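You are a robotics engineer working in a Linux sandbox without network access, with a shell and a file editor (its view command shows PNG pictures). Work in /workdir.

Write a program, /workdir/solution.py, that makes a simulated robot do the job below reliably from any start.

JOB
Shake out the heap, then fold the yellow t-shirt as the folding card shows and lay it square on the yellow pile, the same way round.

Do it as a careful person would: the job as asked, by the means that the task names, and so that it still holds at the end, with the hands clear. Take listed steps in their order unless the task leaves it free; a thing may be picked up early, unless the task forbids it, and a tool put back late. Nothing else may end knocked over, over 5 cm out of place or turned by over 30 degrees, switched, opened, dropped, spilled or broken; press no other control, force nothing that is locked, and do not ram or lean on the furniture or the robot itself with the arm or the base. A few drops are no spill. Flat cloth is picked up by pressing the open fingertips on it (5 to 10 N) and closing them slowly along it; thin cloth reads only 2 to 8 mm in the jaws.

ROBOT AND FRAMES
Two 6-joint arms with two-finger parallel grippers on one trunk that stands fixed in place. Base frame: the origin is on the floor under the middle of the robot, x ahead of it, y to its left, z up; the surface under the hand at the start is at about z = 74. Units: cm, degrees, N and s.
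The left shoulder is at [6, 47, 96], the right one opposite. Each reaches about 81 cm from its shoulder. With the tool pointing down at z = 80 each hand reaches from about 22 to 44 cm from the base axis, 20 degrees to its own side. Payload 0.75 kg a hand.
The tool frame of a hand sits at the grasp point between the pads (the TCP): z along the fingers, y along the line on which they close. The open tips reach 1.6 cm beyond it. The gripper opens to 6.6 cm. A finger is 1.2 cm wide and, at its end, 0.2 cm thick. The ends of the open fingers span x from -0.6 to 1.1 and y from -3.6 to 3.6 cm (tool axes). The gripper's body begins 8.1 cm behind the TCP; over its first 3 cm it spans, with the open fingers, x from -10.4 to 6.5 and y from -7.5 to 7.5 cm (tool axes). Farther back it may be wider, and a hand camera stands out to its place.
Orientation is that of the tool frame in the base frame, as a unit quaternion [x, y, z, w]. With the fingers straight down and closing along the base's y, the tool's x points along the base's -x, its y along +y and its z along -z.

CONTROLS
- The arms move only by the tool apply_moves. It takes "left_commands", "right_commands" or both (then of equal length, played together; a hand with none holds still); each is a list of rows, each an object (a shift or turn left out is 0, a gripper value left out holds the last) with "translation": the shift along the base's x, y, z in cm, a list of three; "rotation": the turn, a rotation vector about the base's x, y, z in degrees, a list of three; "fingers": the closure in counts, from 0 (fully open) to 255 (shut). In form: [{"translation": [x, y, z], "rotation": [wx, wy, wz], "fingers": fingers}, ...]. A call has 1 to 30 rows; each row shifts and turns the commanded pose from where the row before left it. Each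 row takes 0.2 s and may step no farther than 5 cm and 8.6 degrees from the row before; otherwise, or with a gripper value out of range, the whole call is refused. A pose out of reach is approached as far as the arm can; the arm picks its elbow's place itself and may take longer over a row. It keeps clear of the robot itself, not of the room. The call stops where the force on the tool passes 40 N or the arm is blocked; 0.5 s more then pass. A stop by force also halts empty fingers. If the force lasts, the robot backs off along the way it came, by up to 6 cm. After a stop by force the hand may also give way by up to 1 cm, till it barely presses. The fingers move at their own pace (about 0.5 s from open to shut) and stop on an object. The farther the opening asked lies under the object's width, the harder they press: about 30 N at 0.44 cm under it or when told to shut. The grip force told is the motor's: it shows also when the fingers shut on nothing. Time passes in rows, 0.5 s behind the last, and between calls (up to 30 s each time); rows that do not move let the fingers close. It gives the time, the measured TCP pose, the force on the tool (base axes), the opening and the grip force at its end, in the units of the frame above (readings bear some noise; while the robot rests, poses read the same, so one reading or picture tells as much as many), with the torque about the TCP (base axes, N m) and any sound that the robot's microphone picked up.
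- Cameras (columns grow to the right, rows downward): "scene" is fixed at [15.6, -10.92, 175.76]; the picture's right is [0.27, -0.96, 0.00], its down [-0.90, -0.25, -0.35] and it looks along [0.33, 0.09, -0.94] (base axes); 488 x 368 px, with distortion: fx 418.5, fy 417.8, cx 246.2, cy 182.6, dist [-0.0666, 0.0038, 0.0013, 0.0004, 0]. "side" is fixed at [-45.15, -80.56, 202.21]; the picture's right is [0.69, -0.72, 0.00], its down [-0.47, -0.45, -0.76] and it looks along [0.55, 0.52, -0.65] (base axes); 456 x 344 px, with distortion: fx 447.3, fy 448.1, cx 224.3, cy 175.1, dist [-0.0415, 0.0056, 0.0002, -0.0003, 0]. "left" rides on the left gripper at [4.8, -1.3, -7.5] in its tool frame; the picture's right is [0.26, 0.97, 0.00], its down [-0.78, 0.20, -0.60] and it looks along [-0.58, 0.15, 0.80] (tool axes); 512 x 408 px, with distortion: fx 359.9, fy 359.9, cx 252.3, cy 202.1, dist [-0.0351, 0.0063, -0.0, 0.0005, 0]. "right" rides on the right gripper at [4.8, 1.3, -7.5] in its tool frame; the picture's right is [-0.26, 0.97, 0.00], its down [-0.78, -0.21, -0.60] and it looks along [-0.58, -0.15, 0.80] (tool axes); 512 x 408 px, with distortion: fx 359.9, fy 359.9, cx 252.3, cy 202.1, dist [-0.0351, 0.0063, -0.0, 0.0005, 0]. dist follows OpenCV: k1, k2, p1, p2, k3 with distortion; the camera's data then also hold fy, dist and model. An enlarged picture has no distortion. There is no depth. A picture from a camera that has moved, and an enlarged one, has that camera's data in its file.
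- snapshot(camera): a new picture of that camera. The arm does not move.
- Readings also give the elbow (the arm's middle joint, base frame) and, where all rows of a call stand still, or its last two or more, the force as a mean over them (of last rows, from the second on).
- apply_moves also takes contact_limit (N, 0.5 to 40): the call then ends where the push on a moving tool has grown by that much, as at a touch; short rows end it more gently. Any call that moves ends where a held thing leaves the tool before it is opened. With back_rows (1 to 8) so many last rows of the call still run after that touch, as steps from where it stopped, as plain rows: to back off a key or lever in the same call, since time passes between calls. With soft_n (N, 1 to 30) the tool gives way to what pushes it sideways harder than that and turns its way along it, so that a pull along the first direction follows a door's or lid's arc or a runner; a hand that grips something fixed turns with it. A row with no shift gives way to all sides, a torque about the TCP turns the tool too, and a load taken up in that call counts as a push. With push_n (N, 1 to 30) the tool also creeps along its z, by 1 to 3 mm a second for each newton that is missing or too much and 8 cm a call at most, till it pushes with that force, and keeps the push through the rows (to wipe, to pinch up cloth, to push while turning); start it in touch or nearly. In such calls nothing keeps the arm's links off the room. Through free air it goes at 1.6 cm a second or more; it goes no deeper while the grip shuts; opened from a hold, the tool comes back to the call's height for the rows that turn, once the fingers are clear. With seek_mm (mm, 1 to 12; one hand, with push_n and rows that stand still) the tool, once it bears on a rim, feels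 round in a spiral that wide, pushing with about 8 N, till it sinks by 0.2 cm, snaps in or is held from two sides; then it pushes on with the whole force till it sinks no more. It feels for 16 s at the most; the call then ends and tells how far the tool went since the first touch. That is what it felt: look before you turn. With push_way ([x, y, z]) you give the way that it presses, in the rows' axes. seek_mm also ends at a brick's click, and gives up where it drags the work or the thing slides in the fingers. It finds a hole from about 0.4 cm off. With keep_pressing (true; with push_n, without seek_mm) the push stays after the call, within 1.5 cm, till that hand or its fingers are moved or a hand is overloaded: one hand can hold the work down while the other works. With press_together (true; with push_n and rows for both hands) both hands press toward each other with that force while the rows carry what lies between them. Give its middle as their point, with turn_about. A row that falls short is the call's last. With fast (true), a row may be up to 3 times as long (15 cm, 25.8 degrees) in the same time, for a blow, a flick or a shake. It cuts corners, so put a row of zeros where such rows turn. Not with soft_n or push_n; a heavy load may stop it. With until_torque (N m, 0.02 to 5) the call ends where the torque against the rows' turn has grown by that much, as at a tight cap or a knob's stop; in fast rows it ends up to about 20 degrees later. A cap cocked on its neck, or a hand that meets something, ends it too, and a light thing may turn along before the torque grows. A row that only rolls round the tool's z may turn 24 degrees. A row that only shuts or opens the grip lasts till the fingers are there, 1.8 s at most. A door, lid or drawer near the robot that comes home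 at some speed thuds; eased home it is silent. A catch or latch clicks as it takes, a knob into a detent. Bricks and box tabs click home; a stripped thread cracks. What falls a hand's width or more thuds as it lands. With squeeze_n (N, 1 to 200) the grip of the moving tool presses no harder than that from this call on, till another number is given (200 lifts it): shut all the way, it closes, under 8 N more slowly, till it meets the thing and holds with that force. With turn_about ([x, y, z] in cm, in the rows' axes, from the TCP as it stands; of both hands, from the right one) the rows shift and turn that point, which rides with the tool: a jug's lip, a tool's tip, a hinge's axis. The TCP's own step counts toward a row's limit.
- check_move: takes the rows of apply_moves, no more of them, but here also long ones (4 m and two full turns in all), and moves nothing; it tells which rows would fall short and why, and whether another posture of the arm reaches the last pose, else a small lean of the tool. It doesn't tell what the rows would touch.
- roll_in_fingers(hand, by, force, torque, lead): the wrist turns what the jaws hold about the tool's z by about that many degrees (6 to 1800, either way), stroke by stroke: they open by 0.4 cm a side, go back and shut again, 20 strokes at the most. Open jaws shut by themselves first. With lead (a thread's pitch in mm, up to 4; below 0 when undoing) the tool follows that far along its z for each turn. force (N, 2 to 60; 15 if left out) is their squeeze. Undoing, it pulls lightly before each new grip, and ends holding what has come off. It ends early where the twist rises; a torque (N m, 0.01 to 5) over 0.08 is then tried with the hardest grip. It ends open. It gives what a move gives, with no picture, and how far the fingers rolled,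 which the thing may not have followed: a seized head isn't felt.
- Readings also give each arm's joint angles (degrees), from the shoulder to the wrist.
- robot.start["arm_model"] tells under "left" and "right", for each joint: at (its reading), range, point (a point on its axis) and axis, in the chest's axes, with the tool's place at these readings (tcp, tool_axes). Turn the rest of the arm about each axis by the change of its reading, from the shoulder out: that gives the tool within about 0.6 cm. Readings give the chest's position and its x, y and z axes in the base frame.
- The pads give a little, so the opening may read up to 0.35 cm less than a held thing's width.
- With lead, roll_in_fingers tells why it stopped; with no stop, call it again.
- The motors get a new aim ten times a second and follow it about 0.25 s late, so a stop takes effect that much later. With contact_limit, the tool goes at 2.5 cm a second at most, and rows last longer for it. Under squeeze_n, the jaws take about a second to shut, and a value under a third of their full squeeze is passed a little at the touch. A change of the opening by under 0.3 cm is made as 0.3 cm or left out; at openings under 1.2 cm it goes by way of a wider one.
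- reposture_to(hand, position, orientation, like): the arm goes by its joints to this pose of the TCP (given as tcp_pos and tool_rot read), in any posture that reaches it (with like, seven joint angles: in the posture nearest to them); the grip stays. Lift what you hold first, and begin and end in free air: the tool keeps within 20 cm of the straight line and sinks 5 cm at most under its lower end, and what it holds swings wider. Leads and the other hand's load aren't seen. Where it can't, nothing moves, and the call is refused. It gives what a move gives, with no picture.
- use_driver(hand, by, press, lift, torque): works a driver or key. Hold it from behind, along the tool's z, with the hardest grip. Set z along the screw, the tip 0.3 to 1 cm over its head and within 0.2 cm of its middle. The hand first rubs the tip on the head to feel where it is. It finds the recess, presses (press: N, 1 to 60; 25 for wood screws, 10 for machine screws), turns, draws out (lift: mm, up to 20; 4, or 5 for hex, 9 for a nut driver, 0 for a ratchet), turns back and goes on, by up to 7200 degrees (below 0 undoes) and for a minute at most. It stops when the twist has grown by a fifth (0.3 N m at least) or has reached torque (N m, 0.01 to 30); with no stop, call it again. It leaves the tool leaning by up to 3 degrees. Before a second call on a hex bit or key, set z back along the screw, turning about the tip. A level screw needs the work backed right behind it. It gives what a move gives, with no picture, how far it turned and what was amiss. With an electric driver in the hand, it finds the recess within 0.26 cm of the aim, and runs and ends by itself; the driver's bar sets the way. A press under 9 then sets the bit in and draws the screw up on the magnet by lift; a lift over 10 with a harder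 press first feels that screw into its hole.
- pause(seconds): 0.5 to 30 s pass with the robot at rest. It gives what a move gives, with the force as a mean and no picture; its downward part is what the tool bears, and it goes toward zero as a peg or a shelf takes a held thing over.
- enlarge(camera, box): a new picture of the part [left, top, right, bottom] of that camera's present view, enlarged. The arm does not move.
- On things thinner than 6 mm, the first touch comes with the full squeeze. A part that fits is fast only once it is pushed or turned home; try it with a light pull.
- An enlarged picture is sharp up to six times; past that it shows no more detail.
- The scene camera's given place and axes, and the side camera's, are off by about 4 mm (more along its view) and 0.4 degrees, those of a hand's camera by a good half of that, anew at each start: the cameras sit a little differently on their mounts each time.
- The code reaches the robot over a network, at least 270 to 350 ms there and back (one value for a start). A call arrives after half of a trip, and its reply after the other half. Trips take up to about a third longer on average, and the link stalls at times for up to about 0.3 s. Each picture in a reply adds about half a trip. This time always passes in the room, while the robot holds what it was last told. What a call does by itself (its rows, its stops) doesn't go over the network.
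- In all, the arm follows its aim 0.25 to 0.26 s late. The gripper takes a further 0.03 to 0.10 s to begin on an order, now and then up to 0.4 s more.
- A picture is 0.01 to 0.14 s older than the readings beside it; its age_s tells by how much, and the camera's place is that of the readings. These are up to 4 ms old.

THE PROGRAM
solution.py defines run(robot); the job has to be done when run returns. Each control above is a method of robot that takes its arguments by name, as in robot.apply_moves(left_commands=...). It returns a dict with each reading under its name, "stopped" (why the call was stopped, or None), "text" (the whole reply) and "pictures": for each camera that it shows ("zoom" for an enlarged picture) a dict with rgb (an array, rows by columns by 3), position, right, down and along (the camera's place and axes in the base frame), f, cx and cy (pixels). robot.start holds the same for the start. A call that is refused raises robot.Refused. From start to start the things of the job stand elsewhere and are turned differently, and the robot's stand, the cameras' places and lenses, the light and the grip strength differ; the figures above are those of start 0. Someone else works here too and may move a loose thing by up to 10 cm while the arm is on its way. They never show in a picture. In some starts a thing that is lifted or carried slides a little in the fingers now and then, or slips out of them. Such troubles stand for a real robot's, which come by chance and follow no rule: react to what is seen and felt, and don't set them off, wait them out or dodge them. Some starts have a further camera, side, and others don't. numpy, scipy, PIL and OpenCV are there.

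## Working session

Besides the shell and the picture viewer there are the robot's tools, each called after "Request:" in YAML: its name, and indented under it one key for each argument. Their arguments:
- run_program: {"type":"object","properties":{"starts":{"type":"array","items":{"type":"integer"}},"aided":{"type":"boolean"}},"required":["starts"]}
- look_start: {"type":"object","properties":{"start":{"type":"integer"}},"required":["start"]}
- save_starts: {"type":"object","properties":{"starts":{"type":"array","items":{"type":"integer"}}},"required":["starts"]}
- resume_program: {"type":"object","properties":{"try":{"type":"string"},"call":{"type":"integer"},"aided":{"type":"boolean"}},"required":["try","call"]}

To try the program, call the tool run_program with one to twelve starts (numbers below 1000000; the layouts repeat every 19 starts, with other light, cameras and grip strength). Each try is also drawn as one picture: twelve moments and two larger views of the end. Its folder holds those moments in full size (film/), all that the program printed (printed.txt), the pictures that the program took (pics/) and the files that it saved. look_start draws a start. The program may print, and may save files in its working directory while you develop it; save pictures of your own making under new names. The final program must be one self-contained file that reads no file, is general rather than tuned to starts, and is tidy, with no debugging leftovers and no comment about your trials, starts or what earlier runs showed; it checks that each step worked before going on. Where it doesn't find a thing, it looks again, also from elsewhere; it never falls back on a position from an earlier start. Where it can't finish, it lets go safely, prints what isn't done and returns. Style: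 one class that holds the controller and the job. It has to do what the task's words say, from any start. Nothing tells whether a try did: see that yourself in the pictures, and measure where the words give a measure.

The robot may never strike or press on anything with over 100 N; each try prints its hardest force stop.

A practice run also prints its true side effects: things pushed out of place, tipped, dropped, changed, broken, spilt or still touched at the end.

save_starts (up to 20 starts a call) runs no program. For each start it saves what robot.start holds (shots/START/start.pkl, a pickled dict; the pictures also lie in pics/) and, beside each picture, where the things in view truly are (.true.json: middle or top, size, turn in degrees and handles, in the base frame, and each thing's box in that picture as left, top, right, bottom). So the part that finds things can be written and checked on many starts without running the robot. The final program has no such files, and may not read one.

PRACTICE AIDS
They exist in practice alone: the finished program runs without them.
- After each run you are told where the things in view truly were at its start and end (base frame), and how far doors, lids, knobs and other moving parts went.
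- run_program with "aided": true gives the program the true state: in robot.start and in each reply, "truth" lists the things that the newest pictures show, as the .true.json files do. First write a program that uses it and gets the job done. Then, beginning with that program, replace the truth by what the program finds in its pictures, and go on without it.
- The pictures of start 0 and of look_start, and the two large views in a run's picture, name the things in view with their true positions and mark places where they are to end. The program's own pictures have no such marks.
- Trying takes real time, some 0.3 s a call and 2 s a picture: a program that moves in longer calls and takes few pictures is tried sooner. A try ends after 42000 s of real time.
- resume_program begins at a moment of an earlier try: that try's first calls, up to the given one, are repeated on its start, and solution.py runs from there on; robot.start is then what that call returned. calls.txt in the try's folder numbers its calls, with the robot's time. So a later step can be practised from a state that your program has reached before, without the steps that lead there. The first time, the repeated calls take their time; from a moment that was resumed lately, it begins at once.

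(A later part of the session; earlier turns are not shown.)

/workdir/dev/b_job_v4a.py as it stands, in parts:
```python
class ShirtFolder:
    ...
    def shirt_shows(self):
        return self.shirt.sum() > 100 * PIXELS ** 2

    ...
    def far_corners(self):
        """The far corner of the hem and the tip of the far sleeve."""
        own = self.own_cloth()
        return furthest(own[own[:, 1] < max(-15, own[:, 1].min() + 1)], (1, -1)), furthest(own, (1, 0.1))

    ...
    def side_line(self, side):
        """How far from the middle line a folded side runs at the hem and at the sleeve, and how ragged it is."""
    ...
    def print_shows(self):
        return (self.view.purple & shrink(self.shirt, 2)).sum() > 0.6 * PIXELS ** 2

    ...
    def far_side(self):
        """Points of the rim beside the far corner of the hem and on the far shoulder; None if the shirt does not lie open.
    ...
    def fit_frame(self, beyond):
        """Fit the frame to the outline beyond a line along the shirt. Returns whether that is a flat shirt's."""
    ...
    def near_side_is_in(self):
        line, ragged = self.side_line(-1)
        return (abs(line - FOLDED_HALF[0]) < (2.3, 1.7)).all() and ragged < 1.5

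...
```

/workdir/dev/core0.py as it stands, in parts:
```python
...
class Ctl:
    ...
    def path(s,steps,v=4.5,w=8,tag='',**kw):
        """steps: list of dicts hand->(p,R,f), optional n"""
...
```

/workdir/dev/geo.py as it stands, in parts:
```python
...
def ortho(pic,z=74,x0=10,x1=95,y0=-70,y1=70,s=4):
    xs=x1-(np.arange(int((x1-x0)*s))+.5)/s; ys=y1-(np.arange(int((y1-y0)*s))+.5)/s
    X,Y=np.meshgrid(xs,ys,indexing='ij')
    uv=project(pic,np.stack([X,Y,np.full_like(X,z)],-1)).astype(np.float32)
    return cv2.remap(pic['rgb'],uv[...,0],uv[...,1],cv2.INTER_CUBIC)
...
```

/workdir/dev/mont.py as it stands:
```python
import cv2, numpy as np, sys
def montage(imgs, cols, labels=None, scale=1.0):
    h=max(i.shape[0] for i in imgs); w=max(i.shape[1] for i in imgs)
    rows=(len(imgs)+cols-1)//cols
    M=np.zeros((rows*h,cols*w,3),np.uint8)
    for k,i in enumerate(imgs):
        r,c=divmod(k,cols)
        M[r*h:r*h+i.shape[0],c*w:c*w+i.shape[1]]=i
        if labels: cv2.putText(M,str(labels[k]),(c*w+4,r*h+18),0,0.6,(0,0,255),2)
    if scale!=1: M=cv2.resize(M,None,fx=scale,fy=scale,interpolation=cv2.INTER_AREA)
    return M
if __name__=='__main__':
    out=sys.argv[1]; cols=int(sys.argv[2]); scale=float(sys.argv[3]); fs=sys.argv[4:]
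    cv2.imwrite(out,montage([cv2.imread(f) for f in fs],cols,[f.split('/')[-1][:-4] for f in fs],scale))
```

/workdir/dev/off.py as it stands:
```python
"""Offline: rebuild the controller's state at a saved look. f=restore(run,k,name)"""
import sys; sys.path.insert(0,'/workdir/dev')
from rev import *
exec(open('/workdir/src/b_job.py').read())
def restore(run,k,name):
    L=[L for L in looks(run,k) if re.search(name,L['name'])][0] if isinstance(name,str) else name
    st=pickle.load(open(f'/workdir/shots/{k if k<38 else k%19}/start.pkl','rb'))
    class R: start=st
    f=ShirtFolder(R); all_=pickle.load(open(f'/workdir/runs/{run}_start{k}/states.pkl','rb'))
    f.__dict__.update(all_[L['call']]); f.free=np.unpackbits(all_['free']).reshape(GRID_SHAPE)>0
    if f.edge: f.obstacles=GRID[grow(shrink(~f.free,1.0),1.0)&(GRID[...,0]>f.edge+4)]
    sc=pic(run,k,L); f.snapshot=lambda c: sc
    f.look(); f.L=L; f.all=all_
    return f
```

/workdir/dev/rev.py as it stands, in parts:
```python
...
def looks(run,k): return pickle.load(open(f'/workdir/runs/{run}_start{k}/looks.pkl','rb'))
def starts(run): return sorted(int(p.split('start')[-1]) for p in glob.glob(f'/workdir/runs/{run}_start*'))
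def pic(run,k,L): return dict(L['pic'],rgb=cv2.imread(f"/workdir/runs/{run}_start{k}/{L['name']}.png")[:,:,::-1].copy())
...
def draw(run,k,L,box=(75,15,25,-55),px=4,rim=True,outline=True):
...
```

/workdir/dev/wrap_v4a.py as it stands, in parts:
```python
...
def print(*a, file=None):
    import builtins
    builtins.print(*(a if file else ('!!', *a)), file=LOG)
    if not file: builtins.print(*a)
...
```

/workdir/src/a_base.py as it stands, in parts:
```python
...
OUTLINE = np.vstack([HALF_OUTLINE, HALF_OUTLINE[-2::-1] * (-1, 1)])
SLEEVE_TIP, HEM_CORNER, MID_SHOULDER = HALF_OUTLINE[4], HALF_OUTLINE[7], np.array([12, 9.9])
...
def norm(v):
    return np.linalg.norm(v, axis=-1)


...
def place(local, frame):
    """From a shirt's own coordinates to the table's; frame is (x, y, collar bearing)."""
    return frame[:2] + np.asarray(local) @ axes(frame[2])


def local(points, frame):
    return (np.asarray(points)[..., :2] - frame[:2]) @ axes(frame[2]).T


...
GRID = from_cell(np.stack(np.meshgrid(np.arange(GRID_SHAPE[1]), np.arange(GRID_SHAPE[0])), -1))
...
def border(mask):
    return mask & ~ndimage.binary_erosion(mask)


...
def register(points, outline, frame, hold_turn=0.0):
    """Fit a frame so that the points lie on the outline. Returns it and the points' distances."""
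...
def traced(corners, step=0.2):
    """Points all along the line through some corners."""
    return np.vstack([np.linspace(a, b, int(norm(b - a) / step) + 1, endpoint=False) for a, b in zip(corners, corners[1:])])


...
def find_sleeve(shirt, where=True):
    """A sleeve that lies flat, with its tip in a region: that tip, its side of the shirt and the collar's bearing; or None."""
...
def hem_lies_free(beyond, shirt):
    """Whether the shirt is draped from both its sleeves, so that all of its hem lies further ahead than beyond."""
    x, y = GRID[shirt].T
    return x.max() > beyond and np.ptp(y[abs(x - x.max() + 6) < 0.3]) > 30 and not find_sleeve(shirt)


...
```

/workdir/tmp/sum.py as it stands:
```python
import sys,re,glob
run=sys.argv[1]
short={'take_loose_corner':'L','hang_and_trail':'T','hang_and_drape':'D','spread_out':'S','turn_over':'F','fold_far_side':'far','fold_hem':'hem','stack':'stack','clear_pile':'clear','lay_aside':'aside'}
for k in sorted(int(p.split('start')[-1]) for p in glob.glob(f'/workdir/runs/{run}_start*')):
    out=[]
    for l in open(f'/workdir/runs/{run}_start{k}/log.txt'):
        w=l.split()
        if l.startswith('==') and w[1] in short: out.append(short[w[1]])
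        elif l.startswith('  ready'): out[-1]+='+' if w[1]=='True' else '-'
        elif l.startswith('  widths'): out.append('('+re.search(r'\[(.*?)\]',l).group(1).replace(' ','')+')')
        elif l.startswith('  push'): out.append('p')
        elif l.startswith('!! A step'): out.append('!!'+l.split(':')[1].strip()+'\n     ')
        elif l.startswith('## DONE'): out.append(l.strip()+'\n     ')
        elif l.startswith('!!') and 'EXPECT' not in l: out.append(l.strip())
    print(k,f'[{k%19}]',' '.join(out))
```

View /workdir/tmp/a.png

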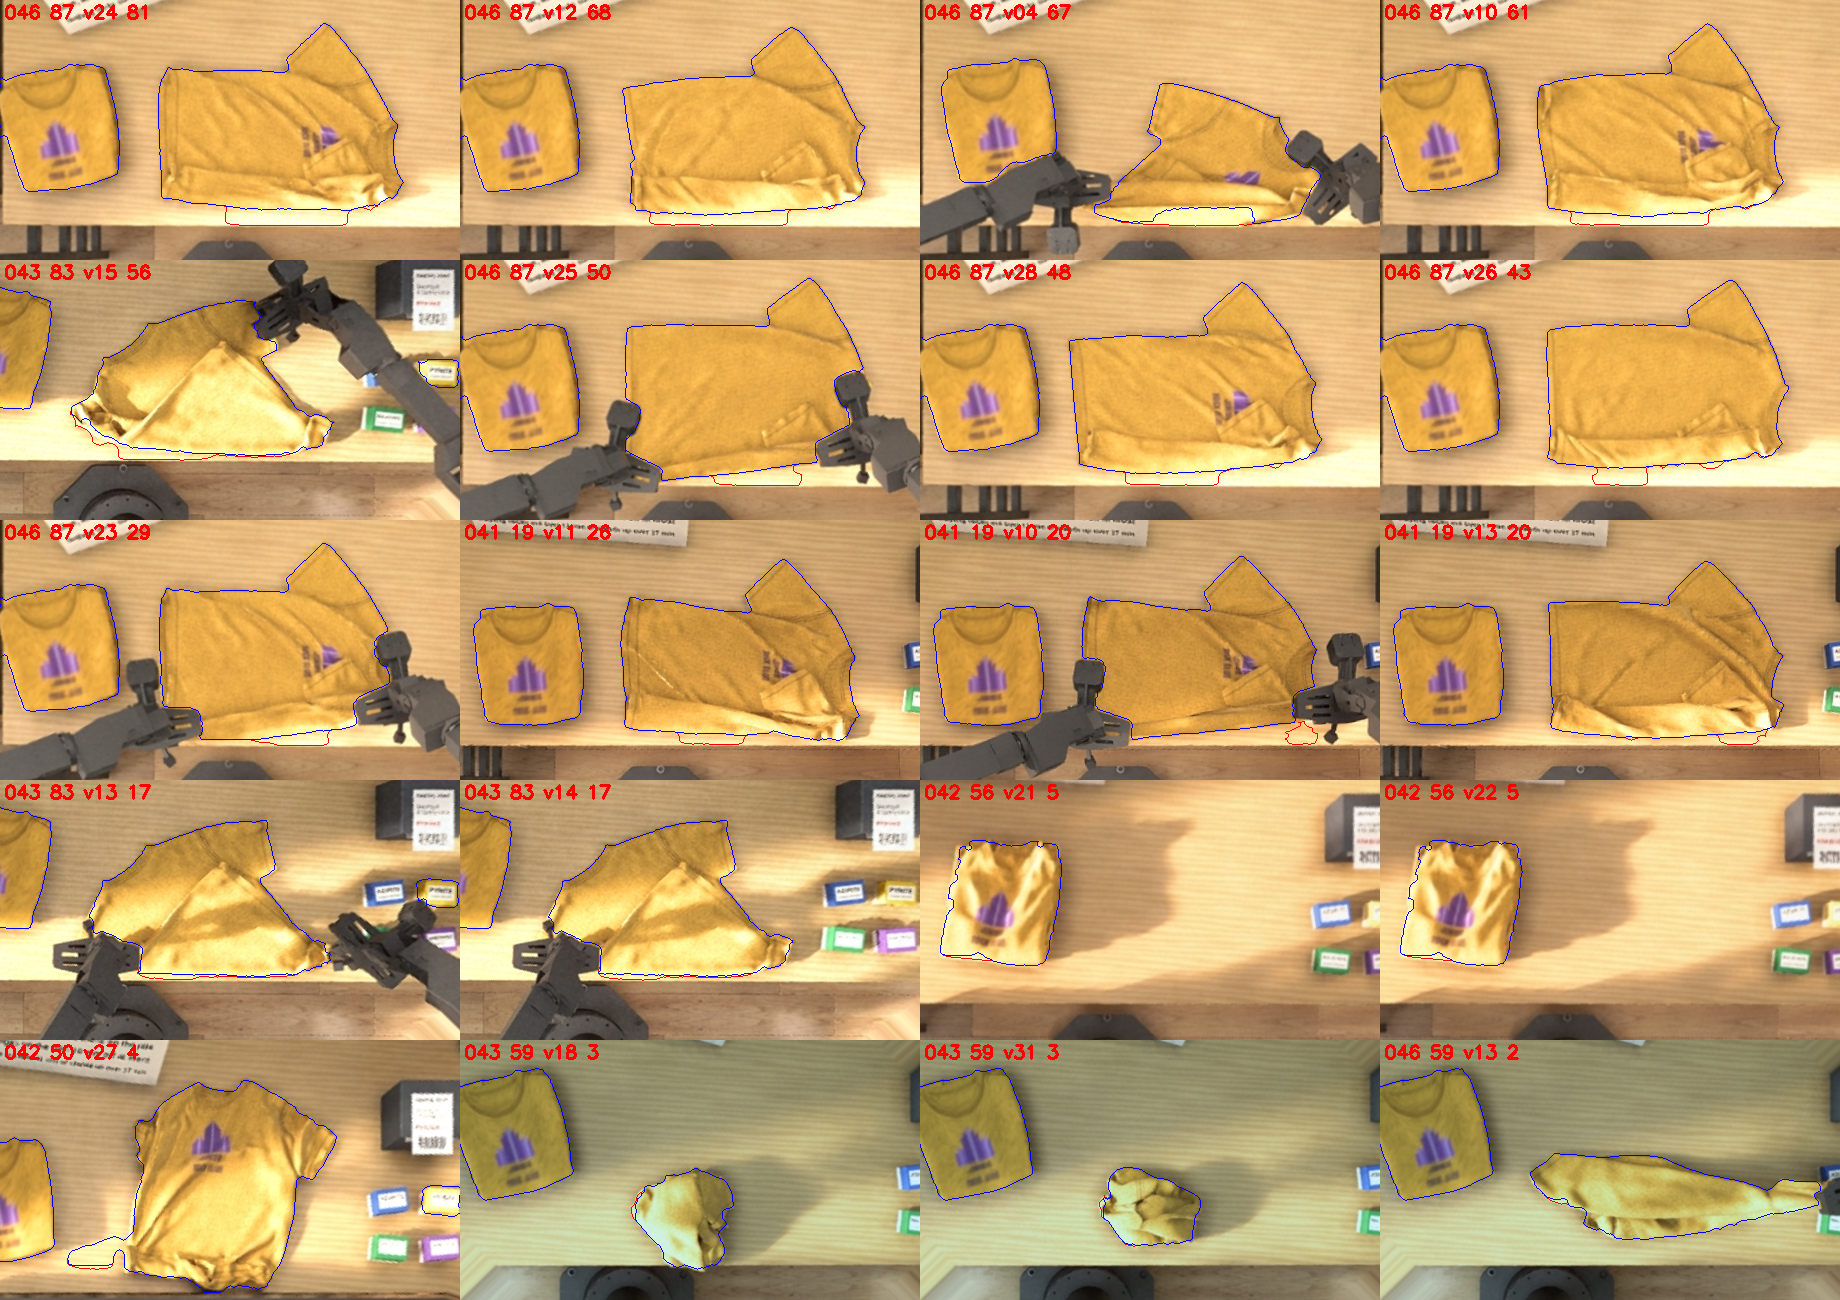

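View /workdir/tmp/c.png

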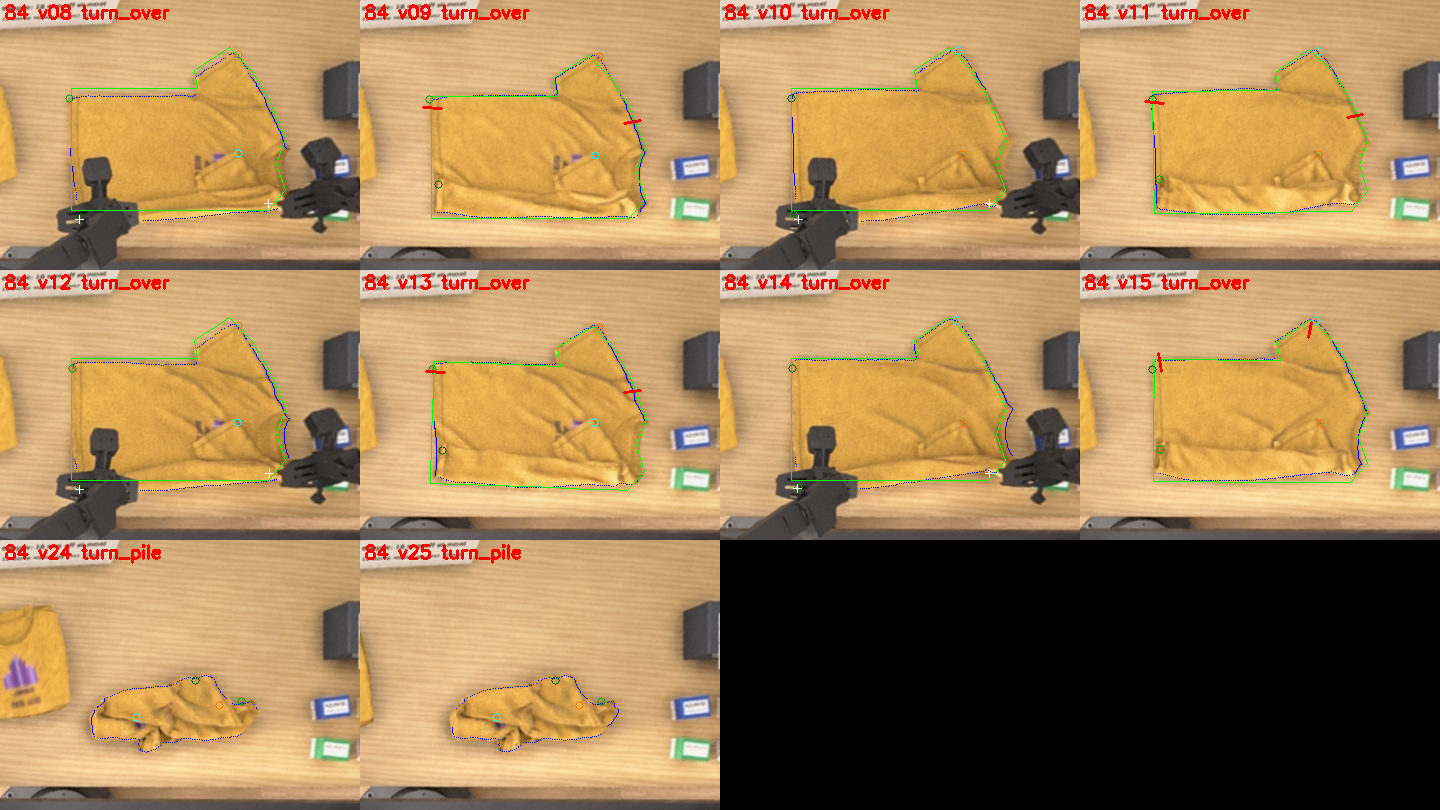

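```bash
cd /workdir; cat > tmp/nl.py <<'E'
import sys; sys.path.insert(0,'/workdir/dev')
from off import *
rows=[]
for run in sys.argv[1].split(','):
  for k in starts(run):
    txt=open(f'/workdir/runs/{run}_start{k}/log.txt').read().splitlines(); name=None
    for l in txt:
        if l.startswith('  look'): name=l.split()[1]
        if l.startswith('  ready True'):
            f=restore(run,k,name); f.frame=f.L['frame']; ok=f.fit_frame(-6)
            u,v=local(f.rim,f.frame).T; b=(-u>6)&(v>-31)&(v<6)
            prof=[np.median(-u[(-u>5)&(abs(v-c)<1.5)]) if ((-u>5)&(abs(v-c)<1.5)).any() else np.nan for c in (-32,-24,-16,-8,0,5)]
            s,a=np.polyfit(v[b],-u[b],1); rg=np.percentile(abs(-u[b]-a-s*v[b]),95); line,r0=f.side_line(-1)
            rows.append(prof); print(run,k,name[:3],'up' if f.print_shows() else 'dn',np.round(prof,1),'sieg',np.round(line,1),round(r0,1),'ls',np.round([a-33*s,a],1),round(rg,1),'' if f.near_side_is_in() else 'REJ')
print(np.nanmean(rows,0).round(2),np.nanstd(rows,0).round(2))
E
python tmp/nl.py 043,046
```

```text
043 57 v09 up [8.1 9.2 9.8 9.7 9.3 9.4] sieg [9.5 9.4] 1.0 ls [9.  9.6] 0.6 
043 57 v11 dn [9.2 9.8 9.8 9.6 9.4 9.1] sieg [9.8 9.4] 0.3 ls [9.8 9.4] 0.3 
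043 58 v10 up [ 9.  10.  11.1 11.1 10.8  9.7] sieg [10.2 10.8] 1.2 ls [ 9.9 10.9] 0.9 
043 58 v12 dn [9.1 9.7 9.3 9.4 8.8 8.3] sieg [9.5 8.9] 0.4 ls [9.7 8.8] 0.4 
043 62 v09 up [8.5 8.7 9.  9.6 9.3 9.3] sieg [8.5 9.4] 0.4 ls [8.5 9.4] 0.4 
043 62 v11 dn [ 9.7 10.9 11.4 10.8 10.2  9.4] sieg [10.7 10.8] 1.0 ls [11.1 10.4] 1.0 
043 63 v09 up [8.1 9.1 9.6 9.6 9.3 9.9] sieg [9.3 9.5] 0.8 ls [8.9 9.7] 0.6 
043 63 v11 dn [ 9.4  9.9 10.1 10.1  9.9  9.4] sieg [10.2  9.9] 0.5 ls [10.1  9.9] 0.4 
043 64 v10 up [8.4 9.5 9.5 9.4 8.7 8.1] sieg [9.8 9.1] 0.9 ls [9.9 8.8] 0.5 
043 64 v12 dn [9.3 9.6 9.7 9.5 9.  8.5] sieg [9.7 9.2] 0.8 ls [9.9 9. ] 0.6 
043 67 v21 dn [ 8.7 10.7 10.3 10.8  9.7  8.7] sieg [10.9  9.9] 1.0 ls [11.1  9.8] 0.8 
043 72 v09 up [7.7 8.7 9.1 9.3 9.5 9.4] sieg [8.5 9.5] 0.6 ls [8.2 9.5] 0.5 
043 72 v11 dn [9.  9.7 9.7 9.3 8.4 8.5] sieg [10.4  8.5] 0.8 ls [10.1  8.7] 0.6 
046 59 v19 up [8.7 9.8 9.8 9.7 9.2 9.6] sieg [9.9 9.6] 0.5 ls [9.7 9.5] 0.4 
046 59 v21 dn [ 8.1  9.4 10.8 11.1 10.6  9.9] sieg [ 9.5 10.8] 1.2 ls [ 9.3 10.8] 1.1 
046 66 v12 dn [ 9.7 10.   9.6  9.5  8.3  8.6] sieg [10.3  8.9] 0.5 ls [10.3  8.8] 0.5 
046 73 v20 up [ 8.2  9.3 10.  10.3 10.2 10.2] sieg [ 9.2 10.4] 0.6 ls [ 9.  10.5] 0.5 
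046 73 v22 dn [9.4 8.9 9.8 9.4 8.7 8.7] sieg [9.4 8.9] 0.8 ls [9.6 9. ] 0.7 
046 74 v09 up [7.1 8.4 8.1 9.  9.6 9.2] sieg [7.6 9.4] 0.6 ls [7.7 9.3] 0.5 REJ
046 74 v11 dn [ 9.4 10.2 10.9 10.8  9.6  8.9] sieg [10.7 10.2] 1.0 ls [10.6 10. ] 1.0 
046 75 v12 dn [9.2 8.8 9.3 9.5 9.5 9.2] sieg [8.8 9.5] 0.2 ls [8.9 9.5] 0.3 
046 79 v21 dn [10.7 11.1 11.5 11.  10.   9.1] sieg [11.9 10.2] 0.9 ls [11.8 10.2] 0.9 
046 84 v09 up [8.8 9.8 9.8 9.9 9.9 9.7] sieg [9.8 9.9] 0.6 ls [9.5 9.9] 0.4 
046 84 v11 dn [ 9.4 10.5 10.6 10.3  9.2  8.4] sieg [10.  10.4] 1.8 ls [10.7  9.5] 1.0 REJ
046 84 v13 up [ 9.   9.8 10.3 10.   9.1  9.2] sieg [10.6  9.3] 0.8 ls [10.1  9.5] 0.5 
046 84 v15 dn [8.7 9.7 9.7 9.3 8.4 7.8] sieg [10.1  8.8] 0.8 ls [10.1  8.5] 0.6 
046 86 v09 up [ 8.1  9.6 10.5 10.6 10.4 10.4] sieg [ 9.9 10.4] 1.0 ls [ 9.4 10.6] 0.6 
046 86 v11 dn [10.  10.6 10.4 10.3  9.3  8.5] sieg [10.9  9.9] 0.8 ls [10.9  9.5] 0.6 
046 87 v10 up [ 8.8 10.2 11.4 11.3 11.  11. ] sieg [10.3 11.2] 0.8 ls [10.1 11.3] 0.8 
046 87 v12 dn [ 8.5  9.5 10.2 10.  10.   9.7] sieg [10. 10.] 0.8 ls [ 9.5 10. ] 0.5 
046 87 v16 dn [10.4 10.5 10.2  9.5  8.6  8.4] sieg [10.7  9.4] 1.4 ls [11.1  8.7] 0.6 
046 87 v24 up [ 8.6  9.7 10.6 10.8 10.9 10.6] sieg [10.  10.9] 0.8 ls [ 9.5 11. ] 0.7 
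046 87 v26 dn [10.6 11.4 11.3 10.5  9.8  9. ] sieg [12.1 10. ] 1.0 ls [11.8 10. ] 0.8 
046 87 v28 up [ 8.5 10.3 10.7 10.9 10.6 10.2] sieg [10.1 10.8] 0.8 ls [ 9.9 10.7] 0.7 
046 90 v12 dn [ 9.7  9.8 10.   9.6  8.9  8.5] sieg [11.   8.8] 1.0 ls [10.3  9. ] 0.5 
[ 8.97  9.79 10.11 10.04  9.55  9.22] [0.78 0.68 0.74 0.65 0.73 0.74]
```

```bash
cd /workdir; grep -n -B7 -A1 "EXPECT a hand did not" runs/046_start88/log.txt | cut -c1-250; grep "plan\|errors\|sleeve" runs/046_start88/log.txt | cut -c1-200; PX=4.2 COLS=5 python dev/rev.py 046 'v' 88
```

```text
100-     r [43.3, 10.2, 75.1, 18.2, 29.7, 57.1] err [-0.4, 0.1, -0.1] F [-3.9, -4.4, 7.5] w 0.18 q [57, 63, 0, 50, 2, 30, -1]
101-  widths [0.18] {'right': [0.5, 0.4]} gap 17.5
102-== spread_out call 82 wall 2179 t 164.6
103-  plan [38.6, -20.7, -90.0] [12.3, 60.6]
104-[83] spread_out 12r wall 2260 t 168.1  left joints allow a turn about the tool's z of: [50.0, -300.0] | right joints allow a turn about the tool's z of: [200.0, -150.0]
105-     l [48.6, 6.4, 129.3, 45.5, -44.3, -166.5] err [-1.8, -3.8, -1.8] F [-0.5, -9.7, 0.2] w 0.42 q [42, 16, 0, 42, 1, 58, -124]
106-     r [47.1, -17.4, 135.4, 50.1, 39.1, 59.7] err [-0.4, 3.7, -2.3] F [0.3, 8.4, -4.5] w 0.2 q [35, 6, 0, 46, 3, 63, -25]
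107:!! EXPECT a hand did not get where it was sent
108-!! A step went wrong: a hand did not get where it was sent.
--
276-     r [28.2, 10.7, 74.5, -31.9, 35.8, 132.0] err [-0.4, -0.2, -0.7] F [-1.8, -3.5, 6.9] w 0.2 q [55, 68, 0, 47, 52, 62, -101]
277-  widths [0.2] {'right': [-0.0, 0.5]} gap 10.5
278-== spread_out call 147 wall 6274 t 364.2
279-  plan [38.6, -20.7, -90.0] [12.3, 60.6]
280-[148] spread_out 12r wall 6382 t 367.7  left joints allow a turn about the tool's z of: [30.0, -310.0] | right joints allow a turn about the tool's z of: [270.0, -70.0]
281-     l [48.6, 6.3, 129.4, 45.7, -45.1, -179.2] err [-1.8, -3.9, -1.7] F [-1.2, -9.5, 0.0] w 0.29 q [42, 16, 0, 44, 2, 56, -137]
282-     r [46.7, -16.9, 134.9, 48.4, 38.4, 136.1] err [-0.8, 4.3, -2.8] F [1.7, 11.9, -3.0] w 0.2 q [36, 7, 0, 43, 3, 66, -100]
283:!! EXPECT a hand did not get where it was sent
284-!! A step went wrong: a hand did not get where it was sent.
285-== lay_aside call 148 wall 6382 t 367.7
286-[149] lay_aside 21r wall 6504 t 372.9  left joints allow a turn about the tool's z of: [50.0, -300.0] | right joints allow a turn about the tool's z of: [260.0, -90.0]
287-     l [38.5, 5.1, 78.4, 4.6, 0.7, -180.2] err [0.5, 2.0, 2.4] F [-0.5, -7.6, 1.9] w 0.29 q [53, 44, 0, 72, -5, 61, -125]
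288-     r [37.6, -18.5, 79.2, 6.3, -1.3, 136.7] err [-0.4, -3.4, 3.2] F [-1.1, 5.8, 0.7] w 0.2 q [46, 28, 0, 102, -8, 45, -85]
289:!! EXPECT a hand did not get where it was sent
290-[150] start 6r wall 6567 t 375.1  left joints allow a turn about the tool's z of: [40.0, -300.0]
291-     l [39.6, 7.8, 85.4, 3.2, 3.9, -178.2] err [1.6, 4.8, -0.1] F [-0.2, 0.5, -1.2] w 3.19 q [50, 38, 0, 69, -6, 73, -126]
292:!! EXPECT a hand did not get where it was sent
293-[151] start 7r wall 6625 t 377.4  left joints allow a turn about the tool's z of: [40.0, -300.0]
  errors [0.0, 0.1, 0.4, -0.5, -0.2, -0.8, -0.2, 0.1, 0.7, 2.4] [-0.2, -0.0, 0.2] [-0.4, 0.2, 0.0] edge 19.5 right -35.2
  sleeve None 0.05
  sleeve None 0.04
  sleeve None 0.07
  sleeve None 0.07
  plan [38.6, -20.7, -90.0] [12.3, 60.6]
  plan [38.6, -20.7, -90.0] [12.3, 60.6]
  sleeve None 0.1
  sleeve None 0.1
  sleeve None 0.08
  sleeve None 0.09
  plan [38.6, -20.7, -90.0] [12.3, 60.6]
  plan [38.6, -20.7, -90.0] [12.3, 60.6]
  sleeve None 0.06
  sleeve None 0.06
  plan [38.6, -20.7, -90.0] [12.3, 60.6]
  sleeve None 0.11
  sleeve None 0.06
19
```

View /workdir/tmp/a.png

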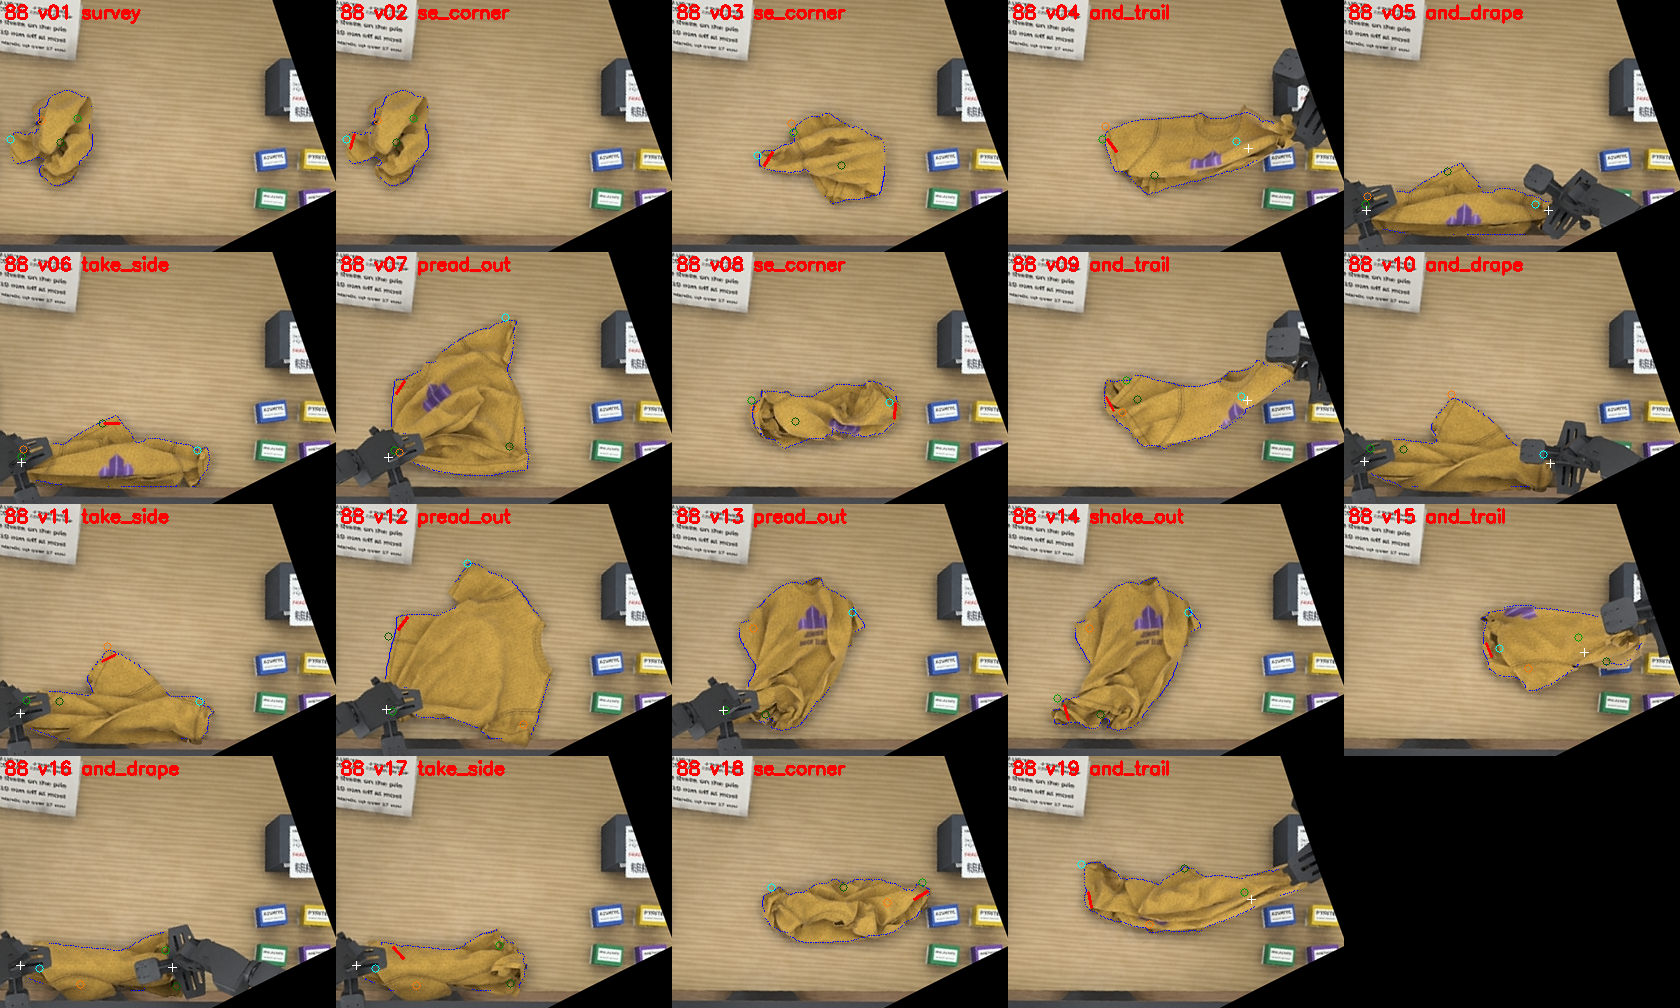

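```bash
cd /workdir; cat tmp/l4.py; cat > tmp/l5.py <<'E'
import sys; sys.path.insert(0,'/workdir/dev')
from off import *
ims=[];lab=[]
for run in sys.argv[1].split(','):
  for k in starts(run):
    for L in looks(run,k):
        if 'spread_out' not in L['name']: continue
        self=restore(run,k,L)
        (corner, tip), own = self.far_corners(), local(GRID[border(self.shirt)], self.frame)
        sleeve = self.rim[norm(local(self.rim, self.frame) - tip + (0, 2)) < 15]
        if len(sleeve)<50: continue
        frame, misfit = register(sleeve, traced(OUTLINE), np.r_[place(tip - SLEEVE_TIP, self.frame), self.frame[2]])
        s=self.far_side(); T=local(L['T']['own_corners'],self.frame)
        right=(T[:2,1]<-22).all() and (T[2:,1]>-14).all()
        d=norm(place(corner,self.frame)-place(MID_SHOULDER,frame))
        if bool(s)!=right:
            print(run,k,L['name'][:3],bool(s),'area',self.shirt.sum()//25,'tip',np.round(norm(tip-SLEEVE_TIP),1),'turn',round(frame[2]-self.frame[2]),'misfit',np.round(np.median(misfit),2),'d',round(d,1))
            o=draw(run,k,L,px=4); _,c=ortho(pic(run,k,L),(75,15,25,-55),4); cv2.polylines(o,[c(place(OUTLINE,frame))],True,(0,255,0),1); ims.append(o); lab.append(f"{run} {k} {L['name'][:3]} {bool(s)}")
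        else: print('.',end='')
cv2.imwrite('/workdir/tmp/a.png',montage(ims,5,lab,1))
E
python tmp/l5.py 041,042,043,046
```

```text
import sys; sys.path.insert(0,'/workdir/dev')
from off import *
ims=[];lab=[]
for run in sys.argv[1].split(','):
    for k in starts(run):
        LL=looks(run,k); names=[L['name'][4:] for L in LL]+['']
        for i,L in enumerate(LL):
            if names[i]=='spread_out' or (names[i]=='turn_over' and L['grips'] and names[i+1]=='turn_over'):
                f=restore(run,k,L)
                if not f.shirt_shows(): continue
                s=f.far_side(); was=not L['grips'] or names[i]=='turn_over'
                if not s or s.shoulder[0]>12.1 or not was:
                    o=f.view.rgb[:,:,::-1].copy(); o[border(f.shirt)]=(255,0,0)
                    if s:
                        for p in s.spots: cv2.circle(o,tuple(to_cell(p).astype(int).tolist()),4,(0,0,255),2)
                    ims.append(cv2.resize(o[90:370,210:560],None,fx=.66,fy=.66,interpolation=cv2.INTER_AREA)); lab.append(f"{run[1:]} {k} {L['name'][:5]} {round(s.shoulder[0],1) if s else 'hem' if hem_lies_free(f.edge+23,f.shirt) else 'no'}")
cv2.imwrite('tmp/a.png',montage(ims,8,lab,1)); print(len(ims))
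..........041 31 v09 False area 1444 tip 11.7 turn -23 misfit 0.69 d 44.4
..............042 43 v22 False area 1347 tip 29.4 turn 37 misfit 0.24 d 17.3
......................................043 83 v19 False area 851 tip 23.1 turn 12 misfit 0.27 d 17.5
.........046 80 v06 True area 1297 tip 5.0 turn 5 misfit 0.19 d 33.8
.............
```

```bash
cd /workdir; for r in 041 042 043; do python tmp/sum.py $r | tr '\n' ' ' | sed -E 's/ +/ /g; s/ ([0-9]+ \[[0-9]+\])/\n\1/g' | sed -E 's/ \([0-9.,]+\)//g' | sed "s/^/$r /"; echo; done | sort -t'[' -k2 -n | cut -c1-230
```

```text
041 19 [0] L T D S F- F- F- F- !! AGAIN the shirt did not come to lie flat L T D !! AGAIN the shirt slipped from the fingers L T D T D S F !! AGAIN the shirt does not lie open
043 57 [0] L T D S F+ F+ far hem p stack p ## DONE wall 5070 pile off 1.0 clear aside L T D T D !! TIME UP
042 39 [1] L T D S p F !!the shirt does not lie open. L T D T D !!the shirt slipped from the fingers. aside L T T !!a hand did not get where it was sent. aside L T D T D S F !! TIME UP
043 58 [1] L T D S p F+ F+ far hem p stack ## DONE wall 4703 pile off 11.8 clear aside L T T D S !! TIME UP
041 21 [2] L T D S F+ F+ far hem p stack p
043 59 [2] L T !!the shirt is not to be seen. aside L T !!the shirt is not to be seen. aside L T !!the shirt is not to be seen. aside L T !!the shirt is not to be seen. aside L T !!the shirt is not to be seen. aside L T D T !!the 
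042 41 [3] L T D S p F+ F+ far hem p stack ## DONE wall 3267 pile off 2.4 clear aside L T T D S p F !!the shirt does not lie open. L T !! TIME UP
041 23 [4] L T D S F+ F+ far hem p stack !! AGAIN a part of the shirt is out of reach L T D T D T D T D !! AGAIN the shirt did not come to lie open
042 42 [4] L T D S F- F+ far hem !!a hand did not get where it was sent. L T D S !!the shirt slipped from the fingers. aside L T D S F !!the shirt does not lie open. L T D !! TIME UP
041 24 [5] L T D S F- F !! AGAIN the shirt does not lie open L T D S F- F- F- F- F- !! AGAIN the shirt did not come to lie flat L T D T D T D T D !! AGAIN a hand did not get where it was sent
042 43 [5] L T D S F+ F+ far hem !!a part of the shirt is out of reach. L T D S F !!the shirt does not lie open. L T D S F !!the shirt does not lie open. L T D !! TIME UP
043 62 [5] L T D S F+ F+ far hem p p stack p p ## DONE wall 4939 pile off 2.0 clear aside L T D S S !! TIME UP
041 25 [6] L T D S F- F !! AGAIN the shirt does not lie open L T D !! AGAIN a hand did not get where it was sent L T D T D T D T D !! AGAIN the shirt did not come to lie open
043 63 [6] L T D S F+ F+ far hem p stack !!the fingers did not catch the cloth. aside p L T D D !! TIME UP
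041 26 [7] L T D S F- F+ far hem p p !! AGAIN the pile is out of reach of the right hand L T D T D T D T D !! AGAIN the shirt did not come to lie open
042 7 [7] L aside T T D S F !!the shirt does not lie open. L T T D S F !!the shirt does not lie open. L T !!a part of the shirt is out of reach. aside L T T D S !! TIME UP
043 64 [7] L aside T D S F+ F+ far hem p p p stack p p p ## DONE wall 5335 pile off 2.5
043 83 [7] L T T D S S S !!the shirt did not come to lie open. L T D T D S S !!a move was stopped (stopped in row 18 (left hand) aside L T !! TIME UP 
042 46 [8] L T D S F+ F+ far hem p p stack p p ## DONE wall 2938 pile off 1.4 clear aside L T D S F !!the shirt does not lie open. L T D S !! TIME UP
042 47 [9] L T D S p F- F+ F+ F+ far hem p stack !!the fingers did not catch all layers. aside L T D S F !!the shirt does not lie open. L T !! TIME UP
043 66 [9] L T T D S S S !!the shirt did not come to lie open. L T D S S S !!the shirt did not come to lie open. L T !! TIME UP
041 29 [10] L T D S F+ F+ far hem p p stack p p p p p p !! AGAIN a hand did not get where it was sent !! FAILED a move was stopped (stopped in row 5 (left hand): the held thing left the tool; the commanded pose is now the measured
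043 67 [10] L T D S F- F- !!the shirt stays rumpled. L T D S F- F+ far hem p p stack !! TIME UP
041 30 [11] L T D !! AGAIN the shirt slipped from the fingers L T D T D T D T D S F+ far p hem p stack p p p p p p p
042 49 [11] L T D S p F+ F+ far hem p stack !!the fingers did not catch all layers. aside L T T D S p F !!the shirt does not lie open. L T D !! TIME UP
043 68 [11] L T D S p F- F- !!the shirt stays rumpled. L T D T D D S F !! TIME UP
041 31 [12] L T D T T D S F- F- F- F- F !! AGAIN the shirt does not lie open L T D T T D T T D T T D !! TIME UP
042 50 [12] L aside T D S F+ F+ far hem p stack !!the shirt does not lie smooth and face up on the pile. clear aside p L T D S F !!the shirt does not lie open. L T !! TIME UP
041 33 [14] L T D S F+ F+ far p hem p p stack !! AGAIN a hand did not get where it was sent L !! AGAIN the shirt is not to be seen L !! AGAIN the shirt is not to be seen
043 71 [14] L T D S p F- F- !!the shirt stays rumpled. L T D S F- F- !!the shirt stays rumpled. L T D S F !! TIME UP
041 34 [15] L T D S F+ F+ far hem p stack p
043 72 [15] L T D S F+ F+ far hem p stack p ## DONE wall 4677 pile off 0.7 clear aside L T D T D !! TIME UP
042 54 [16] L aside T D D S F- F- !!the shirt stays rumpled. L T D S F !!the shirt does not lie open. L T D S F !! TIME UP
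042 55 [17] L T D S F !!the shirt does not lie open. L T D S F+ F- F+ F+ far hem p stack p p ## DONE wall 6673 pile off 2.2
041 37 [18] L T D S F !! AGAIN the shirt does not lie open L T D S F+ F- F+ F+ far hem p stack p 
042 56 [18] L T D S F !!the shirt does not lie open. L T D S F+ F+ far hem p stack p ## DONE wall 6587 pile off 2.3 
```

```bash
cd /workdir; grep "plan\|errors\|ready\|down gap\|widths" runs/046_start80/log.txt | cut -c1-200; PX=4.2 COLS=5 python dev/rev.py 046 'v(0[3-9]|[12])' 80
```

```text
  errors [-0.3, -0.3, 0.3, 1.6, 1.8, 1.4, 0.1, -0.0, -3.7, 1.2] [0.2, -0.1, -0.3] [-0.1, -0.2, -0.2] edge 19.4 right -44.400000000000006
  widths [0.7] {'right': [-0.0, 0.4]} gap 64.3
  widths [0.32] {'left': [0.1, -0.0]} gap 45.7
  widths [0.41] {'right': [0.1, -0.0]} gap 27.0
  plan [36.2, -26.4, -90.0] [6.6, 58.2]
  widths [0.49, 0.27] {'left': [0.7, -0.3], 'right': [-0.1, -0.2]} gap 29.8
  plan [36.2, -26.4, -90.0] [6.6, 58.2]
  down gap 31.9 {'left': [-3.9, -23.5], 'right': [-7.4, 8.3]} frame [36.2, -26.4, -90.0] misfit [0.9, 5.2, 6.1, 6.6, -3.5, -4.2]
  ready False flip 1 area 1101 purple 4.4 misfit [0.6, 3.6, 5.5, 6.5, -7.0, 0.1] [33.4, -26.5, -92.0] truth [[13.1, -26.6], [-2.2, -27.9], [3.2, 1.2], [25.5, 0.9]]
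  widths [0.38, 0.31] {'left': [0.7, -0.5], 'right': [-0.1, 0.1]} gap 33.2
  plan [36.2, -26.4, -90.0] [6.6, 58.2]
  down gap 35.7 {'left': [-3.8, -31.6], 'right': [-7.6, 3.9]} frame [35.9, -30.9, -92.5] misfit [0.3, 2.6, 3.3, 3.5, -0.7, -2.8]
  ready False flip 2 area 1218 purple 0.0 misfit [0.5, 2.6, 3.0, 3.7, -0.9, -2.5] [35.2, -30.4, -94.6] truth [[-5.6, -33.9], [9.7, -35.1], [24.7, -2.8], [6.4, -0.7]]
  widths [0.34] {'right': [-0.3, 0.2]} gap 107.3
  widths [0.32] {'left': [-0.1, -0.1]} gap 47.5
  widths [0.23] {'right': [-0.1, 0.1]} gap 22.6
  plan [36.2, -26.4, -90.0] [6.6, 58.2]
  widths [0.65] {'right': [-0.2, 0.3]} gap 62.4
  widths [0.49] {'left': [-0.2, -0.2]} gap 46.1
  widths [0.22] {'right': [-0.4, -0.1]} gap 34.1
  plan [36.2, -26.4, -90.0] [6.6, 58.2]
  widths [0.23] {'right': [0.4, 0.4]} gap 27.0
  plan [36.2, -26.4, -90.0] [6.6, 58.2]
  widths [0.34] {'right': [-0.1, -0.1]} gap 64.2
21
```

View /workdir/tmp/a.png

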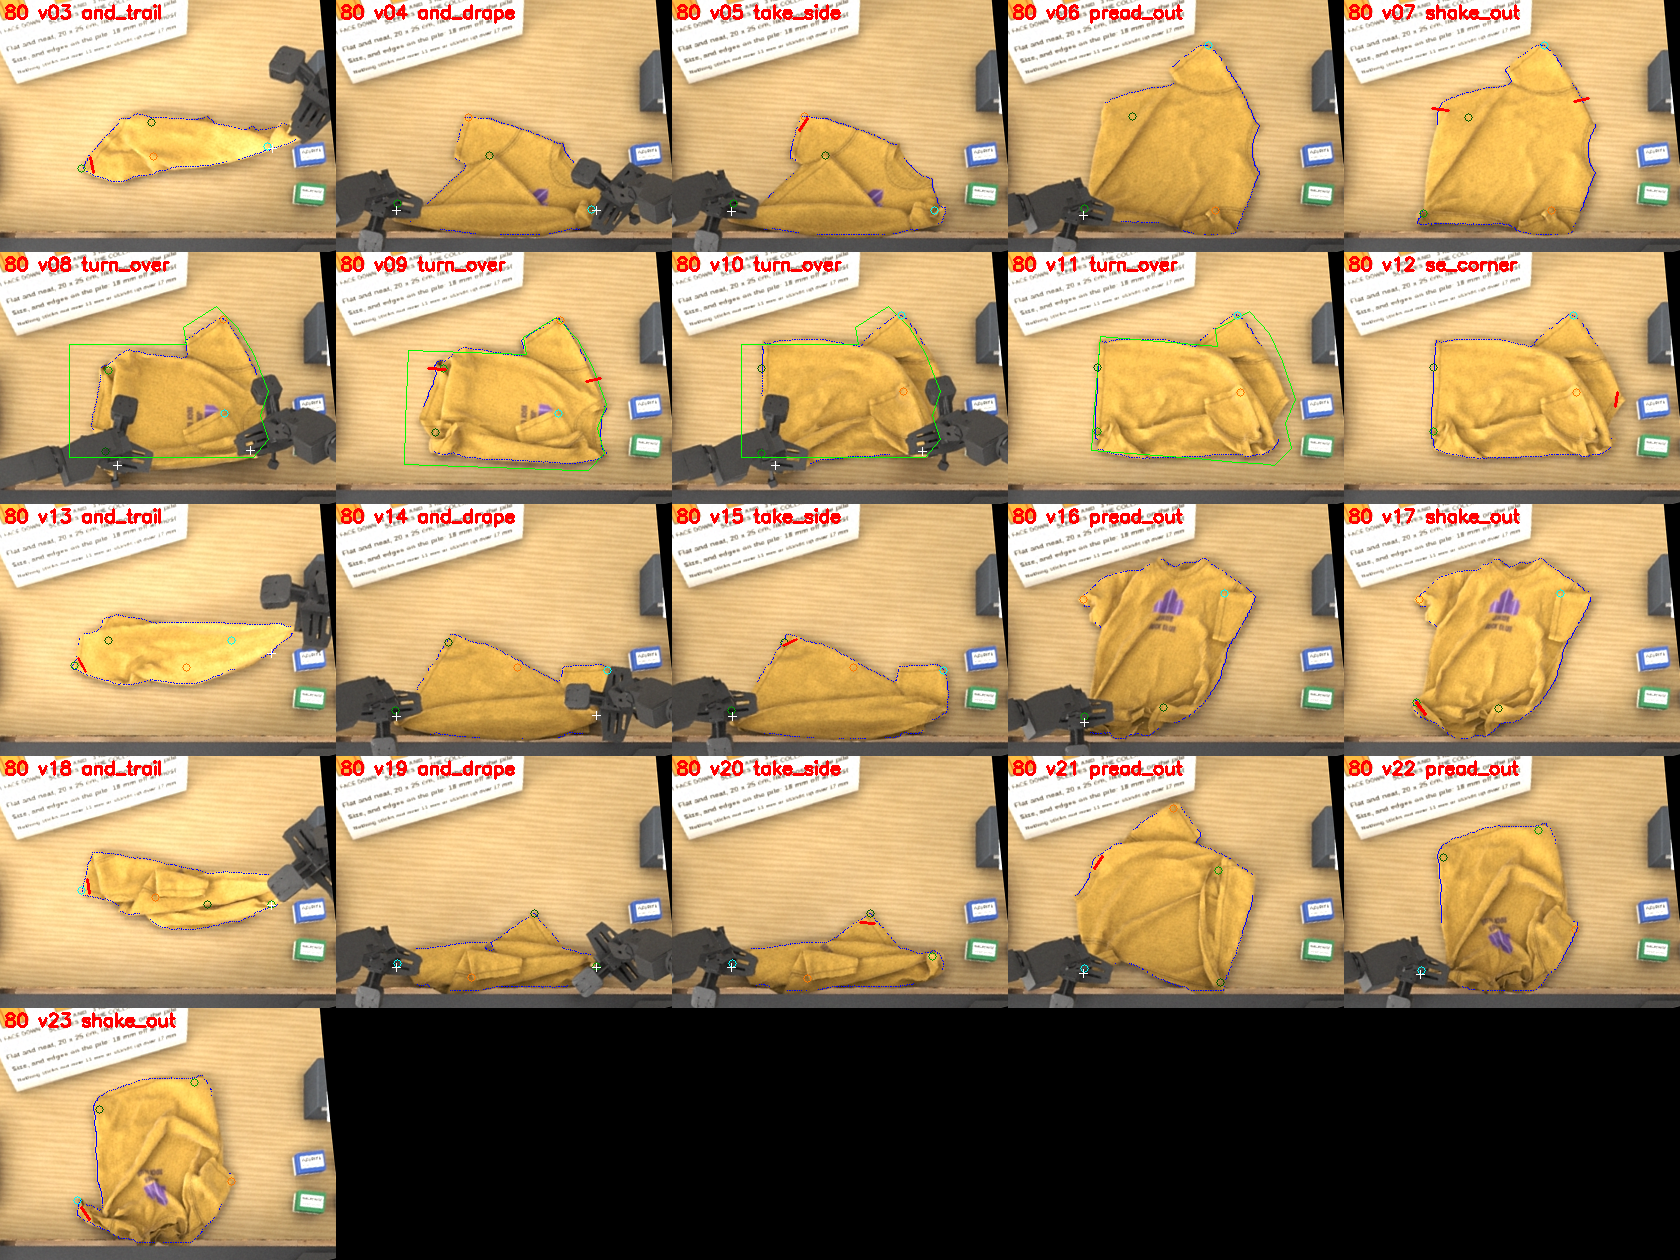

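```bash
cd /workdir; cat > tmp/l6.py <<'E'
import sys; sys.path.insert(0,'/workdir/dev')
from off import *
out=[]
for run in sys.argv[1].split(','):
  for k in starts(run):
    for L in looks(run,k):
        if 'spread_out' not in L['name'] or not L['T']: continue
        try: self=restore(run,k,L)
        except Exception as e: continue
        if not self.shirt_shows() or self.far_side(): continue
        T=np.array(L['T']['own_corners']); p=L['held'].get('left',np.r_[place((-12.5,-33),self.frame),0])
        d=norm(T[:,:2]-p[:2]); cls='H' if d.argmin()<2 else 'S'
        if d.min()>6: cls='?'
        s=find_sleeve(self.shirt)
        out.append((cls,draw(run,k,L,px=3.2),f"{cls} {run[1:]} {k} {L['name'][:3]} {'free' if hem_lies_free(self.edge+23,self.shirt) else ''} {s.side if s else ''}"))
out.sort(key=lambda o:o[0])
cv2.imwrite('/workdir/tmp/a.png',montage([o[1] for o in out],7,[o[2] for o in out],1)); print(len(out))
E
python tmp/l6.py 039,040,041,042,043,046
```

```text
35
```

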